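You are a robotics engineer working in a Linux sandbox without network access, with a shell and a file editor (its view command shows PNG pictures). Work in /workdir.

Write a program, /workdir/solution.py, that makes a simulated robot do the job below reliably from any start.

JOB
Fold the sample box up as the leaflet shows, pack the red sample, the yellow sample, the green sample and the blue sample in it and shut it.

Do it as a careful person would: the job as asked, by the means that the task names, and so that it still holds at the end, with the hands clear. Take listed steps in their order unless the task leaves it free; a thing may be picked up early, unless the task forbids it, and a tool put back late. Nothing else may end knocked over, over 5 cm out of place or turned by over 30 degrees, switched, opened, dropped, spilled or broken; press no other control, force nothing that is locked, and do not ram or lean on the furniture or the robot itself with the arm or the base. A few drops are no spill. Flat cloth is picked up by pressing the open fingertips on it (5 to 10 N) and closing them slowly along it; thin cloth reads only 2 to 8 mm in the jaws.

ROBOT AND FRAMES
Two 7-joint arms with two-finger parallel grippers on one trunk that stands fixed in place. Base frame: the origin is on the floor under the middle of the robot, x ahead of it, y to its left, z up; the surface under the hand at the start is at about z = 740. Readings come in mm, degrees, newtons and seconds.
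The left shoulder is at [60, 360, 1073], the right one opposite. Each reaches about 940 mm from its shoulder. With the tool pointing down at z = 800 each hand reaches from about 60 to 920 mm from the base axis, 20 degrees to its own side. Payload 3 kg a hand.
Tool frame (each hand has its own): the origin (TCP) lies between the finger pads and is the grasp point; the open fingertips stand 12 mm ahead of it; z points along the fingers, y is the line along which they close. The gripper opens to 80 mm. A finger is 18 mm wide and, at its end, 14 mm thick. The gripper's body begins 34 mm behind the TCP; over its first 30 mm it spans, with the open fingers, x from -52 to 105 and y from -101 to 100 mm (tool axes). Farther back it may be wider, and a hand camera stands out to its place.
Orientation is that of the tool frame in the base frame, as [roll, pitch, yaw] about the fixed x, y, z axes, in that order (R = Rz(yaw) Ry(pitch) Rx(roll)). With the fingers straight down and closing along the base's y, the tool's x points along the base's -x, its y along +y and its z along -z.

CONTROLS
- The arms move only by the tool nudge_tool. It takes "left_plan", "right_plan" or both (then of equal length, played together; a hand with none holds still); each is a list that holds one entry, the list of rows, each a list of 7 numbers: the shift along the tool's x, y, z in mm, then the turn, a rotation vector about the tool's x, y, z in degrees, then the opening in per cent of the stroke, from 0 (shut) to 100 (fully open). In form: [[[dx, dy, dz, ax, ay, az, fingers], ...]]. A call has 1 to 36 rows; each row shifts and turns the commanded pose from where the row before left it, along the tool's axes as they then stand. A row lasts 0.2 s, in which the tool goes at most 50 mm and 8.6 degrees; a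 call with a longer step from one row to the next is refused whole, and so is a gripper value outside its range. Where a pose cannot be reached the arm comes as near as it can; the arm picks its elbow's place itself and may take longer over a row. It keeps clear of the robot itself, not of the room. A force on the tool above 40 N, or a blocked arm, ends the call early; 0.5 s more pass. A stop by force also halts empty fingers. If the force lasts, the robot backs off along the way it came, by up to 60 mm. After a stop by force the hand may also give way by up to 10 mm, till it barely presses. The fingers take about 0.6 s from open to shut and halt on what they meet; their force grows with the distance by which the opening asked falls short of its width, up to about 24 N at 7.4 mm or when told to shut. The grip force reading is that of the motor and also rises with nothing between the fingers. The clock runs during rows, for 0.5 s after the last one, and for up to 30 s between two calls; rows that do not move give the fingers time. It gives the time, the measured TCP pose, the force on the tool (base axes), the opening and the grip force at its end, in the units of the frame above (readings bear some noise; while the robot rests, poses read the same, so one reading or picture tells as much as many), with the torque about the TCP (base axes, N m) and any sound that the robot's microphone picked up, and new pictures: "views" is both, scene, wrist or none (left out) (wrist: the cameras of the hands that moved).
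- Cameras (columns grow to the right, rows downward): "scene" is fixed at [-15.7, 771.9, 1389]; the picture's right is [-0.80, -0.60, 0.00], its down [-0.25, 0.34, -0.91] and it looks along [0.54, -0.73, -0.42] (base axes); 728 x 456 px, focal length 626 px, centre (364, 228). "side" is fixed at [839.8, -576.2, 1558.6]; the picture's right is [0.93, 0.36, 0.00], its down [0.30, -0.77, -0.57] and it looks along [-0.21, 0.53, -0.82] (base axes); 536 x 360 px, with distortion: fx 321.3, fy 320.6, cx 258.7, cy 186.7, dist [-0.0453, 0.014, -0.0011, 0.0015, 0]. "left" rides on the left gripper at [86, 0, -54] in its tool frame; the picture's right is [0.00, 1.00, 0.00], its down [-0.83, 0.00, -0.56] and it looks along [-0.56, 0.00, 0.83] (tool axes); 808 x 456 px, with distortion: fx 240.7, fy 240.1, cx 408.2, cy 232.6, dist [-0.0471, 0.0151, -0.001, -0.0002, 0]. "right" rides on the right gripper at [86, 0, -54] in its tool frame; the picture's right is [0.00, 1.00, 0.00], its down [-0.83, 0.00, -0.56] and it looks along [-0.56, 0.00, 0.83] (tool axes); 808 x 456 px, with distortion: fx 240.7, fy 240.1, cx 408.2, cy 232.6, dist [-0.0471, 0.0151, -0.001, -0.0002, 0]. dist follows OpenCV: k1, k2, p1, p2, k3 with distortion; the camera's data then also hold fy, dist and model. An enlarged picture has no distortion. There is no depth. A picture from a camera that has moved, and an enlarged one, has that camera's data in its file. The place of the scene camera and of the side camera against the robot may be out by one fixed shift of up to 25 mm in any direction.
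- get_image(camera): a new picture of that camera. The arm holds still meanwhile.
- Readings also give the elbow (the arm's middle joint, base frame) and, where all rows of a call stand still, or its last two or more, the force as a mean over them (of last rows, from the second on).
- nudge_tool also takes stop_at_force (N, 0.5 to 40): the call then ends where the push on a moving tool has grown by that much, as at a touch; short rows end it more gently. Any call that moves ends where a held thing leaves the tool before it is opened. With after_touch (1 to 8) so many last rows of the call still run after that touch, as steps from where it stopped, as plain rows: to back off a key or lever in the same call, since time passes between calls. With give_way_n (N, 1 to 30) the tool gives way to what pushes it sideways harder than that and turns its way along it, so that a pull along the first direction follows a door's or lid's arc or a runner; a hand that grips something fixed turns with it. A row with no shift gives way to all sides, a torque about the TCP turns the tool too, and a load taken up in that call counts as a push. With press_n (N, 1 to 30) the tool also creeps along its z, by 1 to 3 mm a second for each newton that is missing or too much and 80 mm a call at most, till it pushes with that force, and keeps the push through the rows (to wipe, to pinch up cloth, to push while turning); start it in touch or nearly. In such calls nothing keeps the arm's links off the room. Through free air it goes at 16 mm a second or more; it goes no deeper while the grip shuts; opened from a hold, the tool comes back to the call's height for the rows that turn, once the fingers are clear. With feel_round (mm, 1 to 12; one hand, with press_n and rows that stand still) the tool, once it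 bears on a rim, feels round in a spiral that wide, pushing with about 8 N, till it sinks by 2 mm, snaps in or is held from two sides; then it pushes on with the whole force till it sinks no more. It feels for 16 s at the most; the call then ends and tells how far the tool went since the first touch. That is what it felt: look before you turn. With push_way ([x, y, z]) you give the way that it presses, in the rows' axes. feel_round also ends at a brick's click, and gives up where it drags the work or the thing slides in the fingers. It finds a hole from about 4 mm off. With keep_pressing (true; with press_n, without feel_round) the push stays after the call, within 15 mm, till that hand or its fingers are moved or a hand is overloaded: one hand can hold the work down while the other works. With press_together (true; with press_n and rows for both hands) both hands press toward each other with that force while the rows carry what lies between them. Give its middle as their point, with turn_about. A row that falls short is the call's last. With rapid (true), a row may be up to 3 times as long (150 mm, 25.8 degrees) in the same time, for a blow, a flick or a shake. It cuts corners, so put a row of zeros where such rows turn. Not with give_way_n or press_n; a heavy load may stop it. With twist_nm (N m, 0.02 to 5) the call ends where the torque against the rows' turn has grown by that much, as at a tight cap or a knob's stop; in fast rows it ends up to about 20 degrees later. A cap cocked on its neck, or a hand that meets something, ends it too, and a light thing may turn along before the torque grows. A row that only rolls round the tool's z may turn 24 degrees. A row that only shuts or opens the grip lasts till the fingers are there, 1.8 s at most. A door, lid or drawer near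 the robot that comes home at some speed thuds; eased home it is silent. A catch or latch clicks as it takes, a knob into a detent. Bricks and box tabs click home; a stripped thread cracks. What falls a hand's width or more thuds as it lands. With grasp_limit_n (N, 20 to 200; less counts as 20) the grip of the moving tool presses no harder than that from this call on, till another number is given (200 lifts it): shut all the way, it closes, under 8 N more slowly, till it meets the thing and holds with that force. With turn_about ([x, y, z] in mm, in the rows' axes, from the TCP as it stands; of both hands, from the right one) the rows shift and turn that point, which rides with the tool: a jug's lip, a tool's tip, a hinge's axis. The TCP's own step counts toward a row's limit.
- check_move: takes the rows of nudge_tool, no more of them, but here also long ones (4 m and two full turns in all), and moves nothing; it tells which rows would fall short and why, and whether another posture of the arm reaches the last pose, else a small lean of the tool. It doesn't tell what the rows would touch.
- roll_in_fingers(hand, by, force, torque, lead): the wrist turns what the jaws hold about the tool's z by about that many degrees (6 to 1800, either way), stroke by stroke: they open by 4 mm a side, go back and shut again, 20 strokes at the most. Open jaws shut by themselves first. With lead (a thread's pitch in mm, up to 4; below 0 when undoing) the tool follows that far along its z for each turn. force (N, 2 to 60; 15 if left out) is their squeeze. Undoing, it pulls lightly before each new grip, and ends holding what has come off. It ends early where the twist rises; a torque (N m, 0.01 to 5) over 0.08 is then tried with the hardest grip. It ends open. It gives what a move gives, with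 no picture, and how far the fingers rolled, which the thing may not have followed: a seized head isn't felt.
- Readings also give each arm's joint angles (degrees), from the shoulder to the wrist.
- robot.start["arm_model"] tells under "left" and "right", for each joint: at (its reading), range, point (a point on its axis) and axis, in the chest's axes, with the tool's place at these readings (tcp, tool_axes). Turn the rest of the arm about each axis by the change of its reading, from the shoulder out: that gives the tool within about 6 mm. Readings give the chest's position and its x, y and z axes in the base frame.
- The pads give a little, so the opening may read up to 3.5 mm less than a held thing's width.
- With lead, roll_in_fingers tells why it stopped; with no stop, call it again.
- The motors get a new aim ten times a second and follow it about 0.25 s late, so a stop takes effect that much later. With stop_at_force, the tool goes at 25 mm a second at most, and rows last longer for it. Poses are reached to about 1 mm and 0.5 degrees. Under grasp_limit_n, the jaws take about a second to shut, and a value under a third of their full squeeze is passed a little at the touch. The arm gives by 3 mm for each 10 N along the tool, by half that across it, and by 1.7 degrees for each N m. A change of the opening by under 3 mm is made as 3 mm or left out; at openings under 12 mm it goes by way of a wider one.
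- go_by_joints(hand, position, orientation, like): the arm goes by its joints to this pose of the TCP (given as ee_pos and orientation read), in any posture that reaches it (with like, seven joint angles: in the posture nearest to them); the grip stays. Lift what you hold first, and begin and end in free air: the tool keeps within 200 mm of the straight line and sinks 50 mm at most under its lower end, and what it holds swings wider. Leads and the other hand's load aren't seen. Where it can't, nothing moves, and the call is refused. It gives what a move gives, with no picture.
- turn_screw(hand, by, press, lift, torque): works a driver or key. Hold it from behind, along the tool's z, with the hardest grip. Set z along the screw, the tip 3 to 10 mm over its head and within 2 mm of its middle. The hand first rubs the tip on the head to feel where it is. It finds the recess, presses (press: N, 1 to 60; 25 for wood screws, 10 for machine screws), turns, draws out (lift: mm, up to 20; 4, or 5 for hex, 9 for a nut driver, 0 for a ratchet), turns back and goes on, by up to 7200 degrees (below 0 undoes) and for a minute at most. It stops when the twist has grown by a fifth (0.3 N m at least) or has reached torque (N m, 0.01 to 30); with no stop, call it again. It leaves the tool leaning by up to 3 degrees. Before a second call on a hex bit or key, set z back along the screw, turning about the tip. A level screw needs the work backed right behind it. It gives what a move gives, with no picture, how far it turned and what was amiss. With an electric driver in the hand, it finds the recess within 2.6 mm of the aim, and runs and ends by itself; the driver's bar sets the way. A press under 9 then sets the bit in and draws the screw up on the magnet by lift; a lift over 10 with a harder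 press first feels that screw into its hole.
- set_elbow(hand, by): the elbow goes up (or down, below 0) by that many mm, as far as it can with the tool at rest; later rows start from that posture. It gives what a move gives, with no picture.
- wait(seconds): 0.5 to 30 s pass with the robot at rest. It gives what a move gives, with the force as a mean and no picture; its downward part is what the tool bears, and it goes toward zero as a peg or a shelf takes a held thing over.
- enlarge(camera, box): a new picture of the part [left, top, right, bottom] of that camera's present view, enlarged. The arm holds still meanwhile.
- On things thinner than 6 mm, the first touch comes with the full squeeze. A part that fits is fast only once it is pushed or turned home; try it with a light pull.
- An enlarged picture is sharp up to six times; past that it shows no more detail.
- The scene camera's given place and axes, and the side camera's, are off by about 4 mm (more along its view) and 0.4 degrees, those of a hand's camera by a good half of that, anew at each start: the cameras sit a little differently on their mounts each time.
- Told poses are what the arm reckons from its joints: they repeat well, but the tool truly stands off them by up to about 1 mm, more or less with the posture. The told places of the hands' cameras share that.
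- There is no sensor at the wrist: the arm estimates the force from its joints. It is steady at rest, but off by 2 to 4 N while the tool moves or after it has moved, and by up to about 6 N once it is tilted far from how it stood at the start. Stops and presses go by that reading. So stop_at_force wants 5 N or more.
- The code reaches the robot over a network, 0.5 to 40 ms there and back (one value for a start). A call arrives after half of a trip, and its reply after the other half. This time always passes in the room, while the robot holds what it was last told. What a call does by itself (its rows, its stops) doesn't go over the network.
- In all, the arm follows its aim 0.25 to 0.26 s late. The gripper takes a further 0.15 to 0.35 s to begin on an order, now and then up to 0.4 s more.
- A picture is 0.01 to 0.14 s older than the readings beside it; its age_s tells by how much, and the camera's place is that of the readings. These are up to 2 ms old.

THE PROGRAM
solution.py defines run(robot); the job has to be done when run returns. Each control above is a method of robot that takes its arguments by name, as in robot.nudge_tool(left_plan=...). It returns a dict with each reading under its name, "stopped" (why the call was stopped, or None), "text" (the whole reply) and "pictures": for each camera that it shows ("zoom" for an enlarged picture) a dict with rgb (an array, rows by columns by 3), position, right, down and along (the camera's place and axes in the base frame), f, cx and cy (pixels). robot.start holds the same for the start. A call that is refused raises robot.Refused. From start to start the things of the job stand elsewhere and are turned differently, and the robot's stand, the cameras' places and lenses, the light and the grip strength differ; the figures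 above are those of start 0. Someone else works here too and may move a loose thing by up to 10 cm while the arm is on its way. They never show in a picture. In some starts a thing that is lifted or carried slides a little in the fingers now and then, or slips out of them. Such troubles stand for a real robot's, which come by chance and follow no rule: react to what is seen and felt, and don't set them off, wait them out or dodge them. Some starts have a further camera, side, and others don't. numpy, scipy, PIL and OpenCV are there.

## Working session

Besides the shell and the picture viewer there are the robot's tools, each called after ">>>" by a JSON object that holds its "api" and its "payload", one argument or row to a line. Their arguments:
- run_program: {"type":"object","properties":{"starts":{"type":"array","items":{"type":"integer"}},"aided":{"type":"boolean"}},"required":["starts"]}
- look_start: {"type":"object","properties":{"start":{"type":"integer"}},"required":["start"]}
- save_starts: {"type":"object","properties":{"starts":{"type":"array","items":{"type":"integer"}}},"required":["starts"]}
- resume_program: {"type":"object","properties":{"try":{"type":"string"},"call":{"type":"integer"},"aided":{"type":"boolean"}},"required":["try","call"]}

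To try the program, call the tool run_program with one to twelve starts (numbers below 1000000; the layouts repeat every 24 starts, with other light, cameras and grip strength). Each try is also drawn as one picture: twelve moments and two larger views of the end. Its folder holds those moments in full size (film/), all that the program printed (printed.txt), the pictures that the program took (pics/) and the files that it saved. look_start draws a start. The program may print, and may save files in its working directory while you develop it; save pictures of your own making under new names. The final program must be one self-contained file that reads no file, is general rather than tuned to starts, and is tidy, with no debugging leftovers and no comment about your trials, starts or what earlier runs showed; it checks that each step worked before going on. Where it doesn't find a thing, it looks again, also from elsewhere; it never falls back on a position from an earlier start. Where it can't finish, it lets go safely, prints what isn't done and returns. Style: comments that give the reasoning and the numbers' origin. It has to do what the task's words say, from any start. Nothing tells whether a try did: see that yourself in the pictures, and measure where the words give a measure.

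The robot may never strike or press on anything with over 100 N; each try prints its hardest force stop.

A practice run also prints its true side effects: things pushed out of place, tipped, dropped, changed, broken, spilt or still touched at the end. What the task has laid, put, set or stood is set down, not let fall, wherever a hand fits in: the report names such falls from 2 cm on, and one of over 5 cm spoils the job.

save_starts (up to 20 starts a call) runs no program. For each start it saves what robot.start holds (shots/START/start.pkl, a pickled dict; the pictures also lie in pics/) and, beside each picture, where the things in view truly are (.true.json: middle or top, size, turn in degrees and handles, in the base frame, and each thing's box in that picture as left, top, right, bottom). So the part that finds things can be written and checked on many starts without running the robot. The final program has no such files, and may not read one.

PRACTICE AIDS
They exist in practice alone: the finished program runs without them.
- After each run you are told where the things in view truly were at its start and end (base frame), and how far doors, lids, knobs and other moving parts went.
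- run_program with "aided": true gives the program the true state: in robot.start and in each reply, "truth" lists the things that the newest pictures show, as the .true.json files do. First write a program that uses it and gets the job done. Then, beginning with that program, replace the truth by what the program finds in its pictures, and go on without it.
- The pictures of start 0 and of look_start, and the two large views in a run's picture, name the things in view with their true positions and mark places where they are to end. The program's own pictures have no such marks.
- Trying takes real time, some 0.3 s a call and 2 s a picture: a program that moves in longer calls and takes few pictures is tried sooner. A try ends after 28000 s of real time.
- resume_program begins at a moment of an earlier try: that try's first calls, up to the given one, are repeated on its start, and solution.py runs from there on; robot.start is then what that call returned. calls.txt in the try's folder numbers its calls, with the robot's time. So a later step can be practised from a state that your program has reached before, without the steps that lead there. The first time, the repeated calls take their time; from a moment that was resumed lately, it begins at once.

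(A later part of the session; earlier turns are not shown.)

View /workdir/v/incidents_final.png

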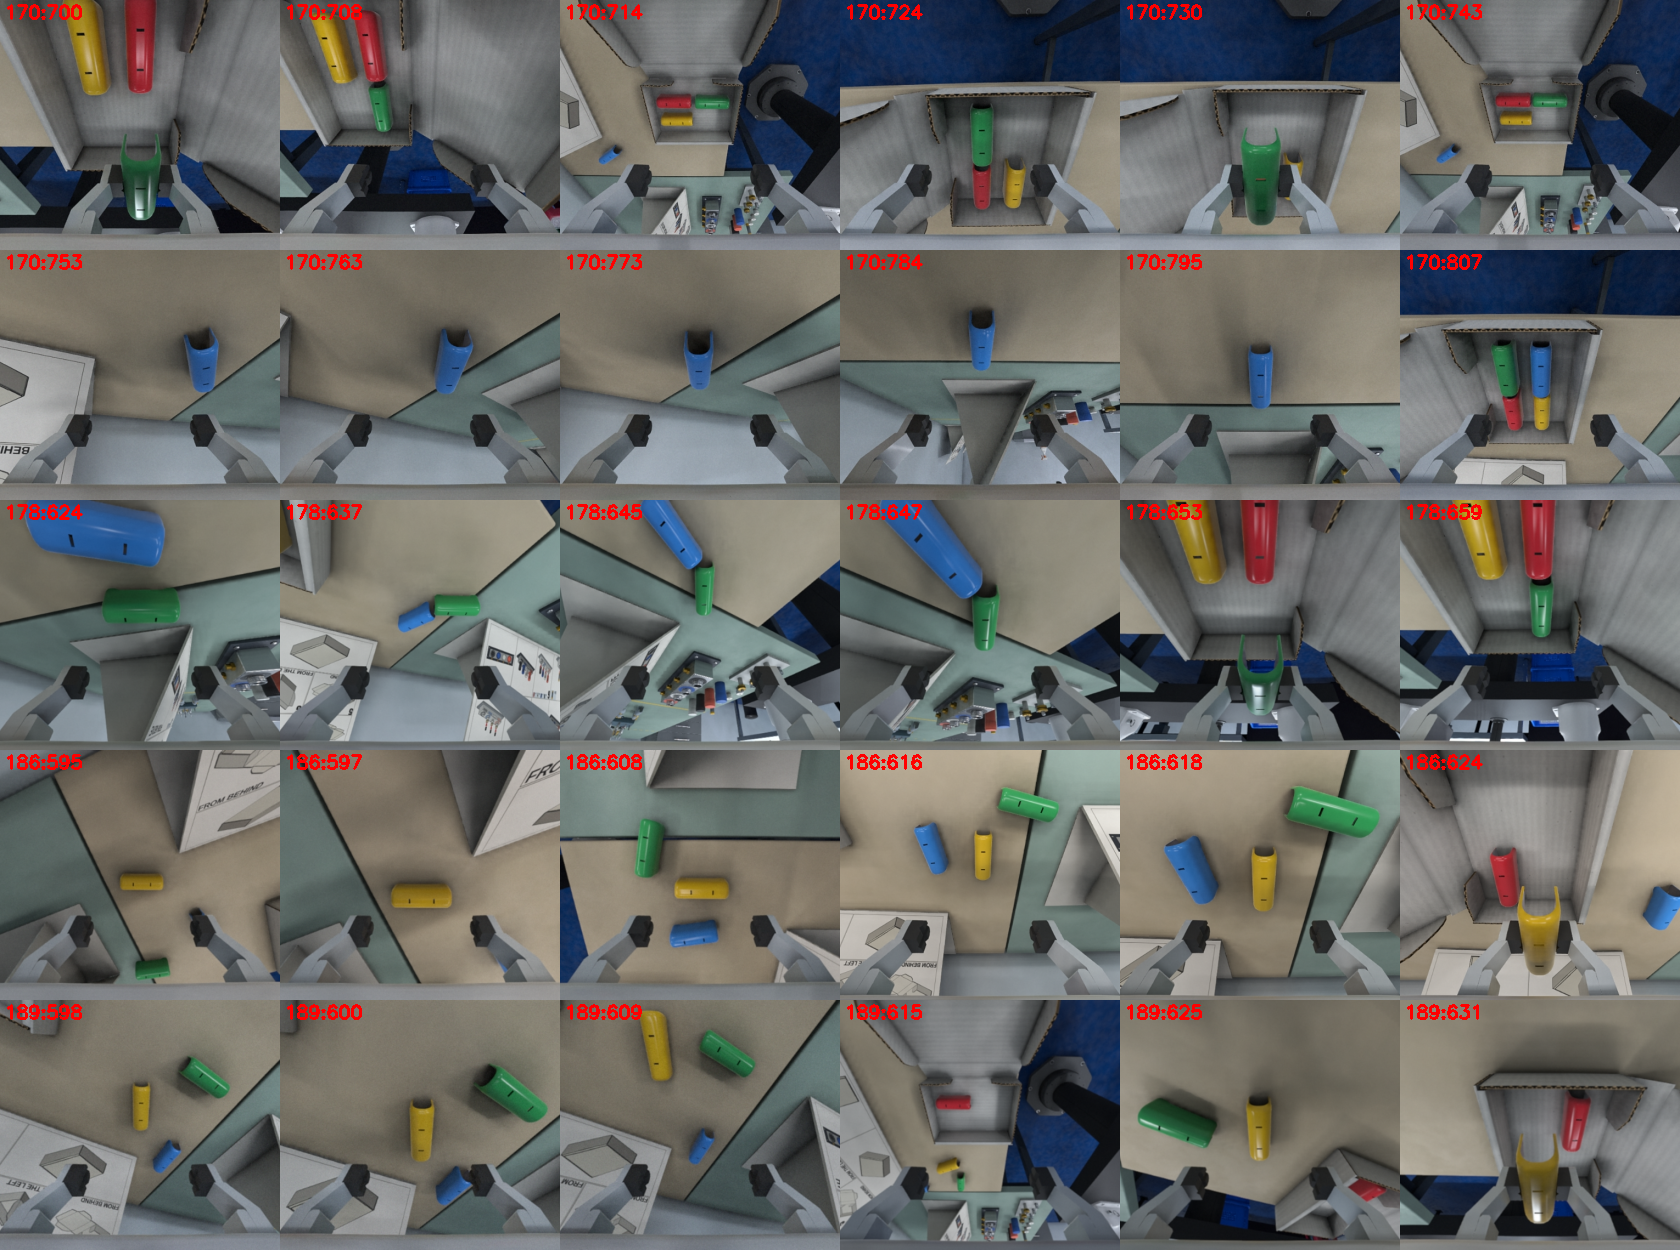

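```bash
cd /workdir; cmp solution.py runs/100_start191/solution.py && cmp solution.py runs/099_start168/solution.py && echo "identical to the tried file"; grep -n '^import\|^from' solution.py; grep -c 'Dev\.\|truth\|pickle' solution.py
```

```text
identical to the tried file
3:import re
4:from contextlib import suppress
5:from itertools import product
7:import cv2
8:import numpy as np
9:from scipy import ndimage
10:from scipy.spatial.transform import Rotation
0
```

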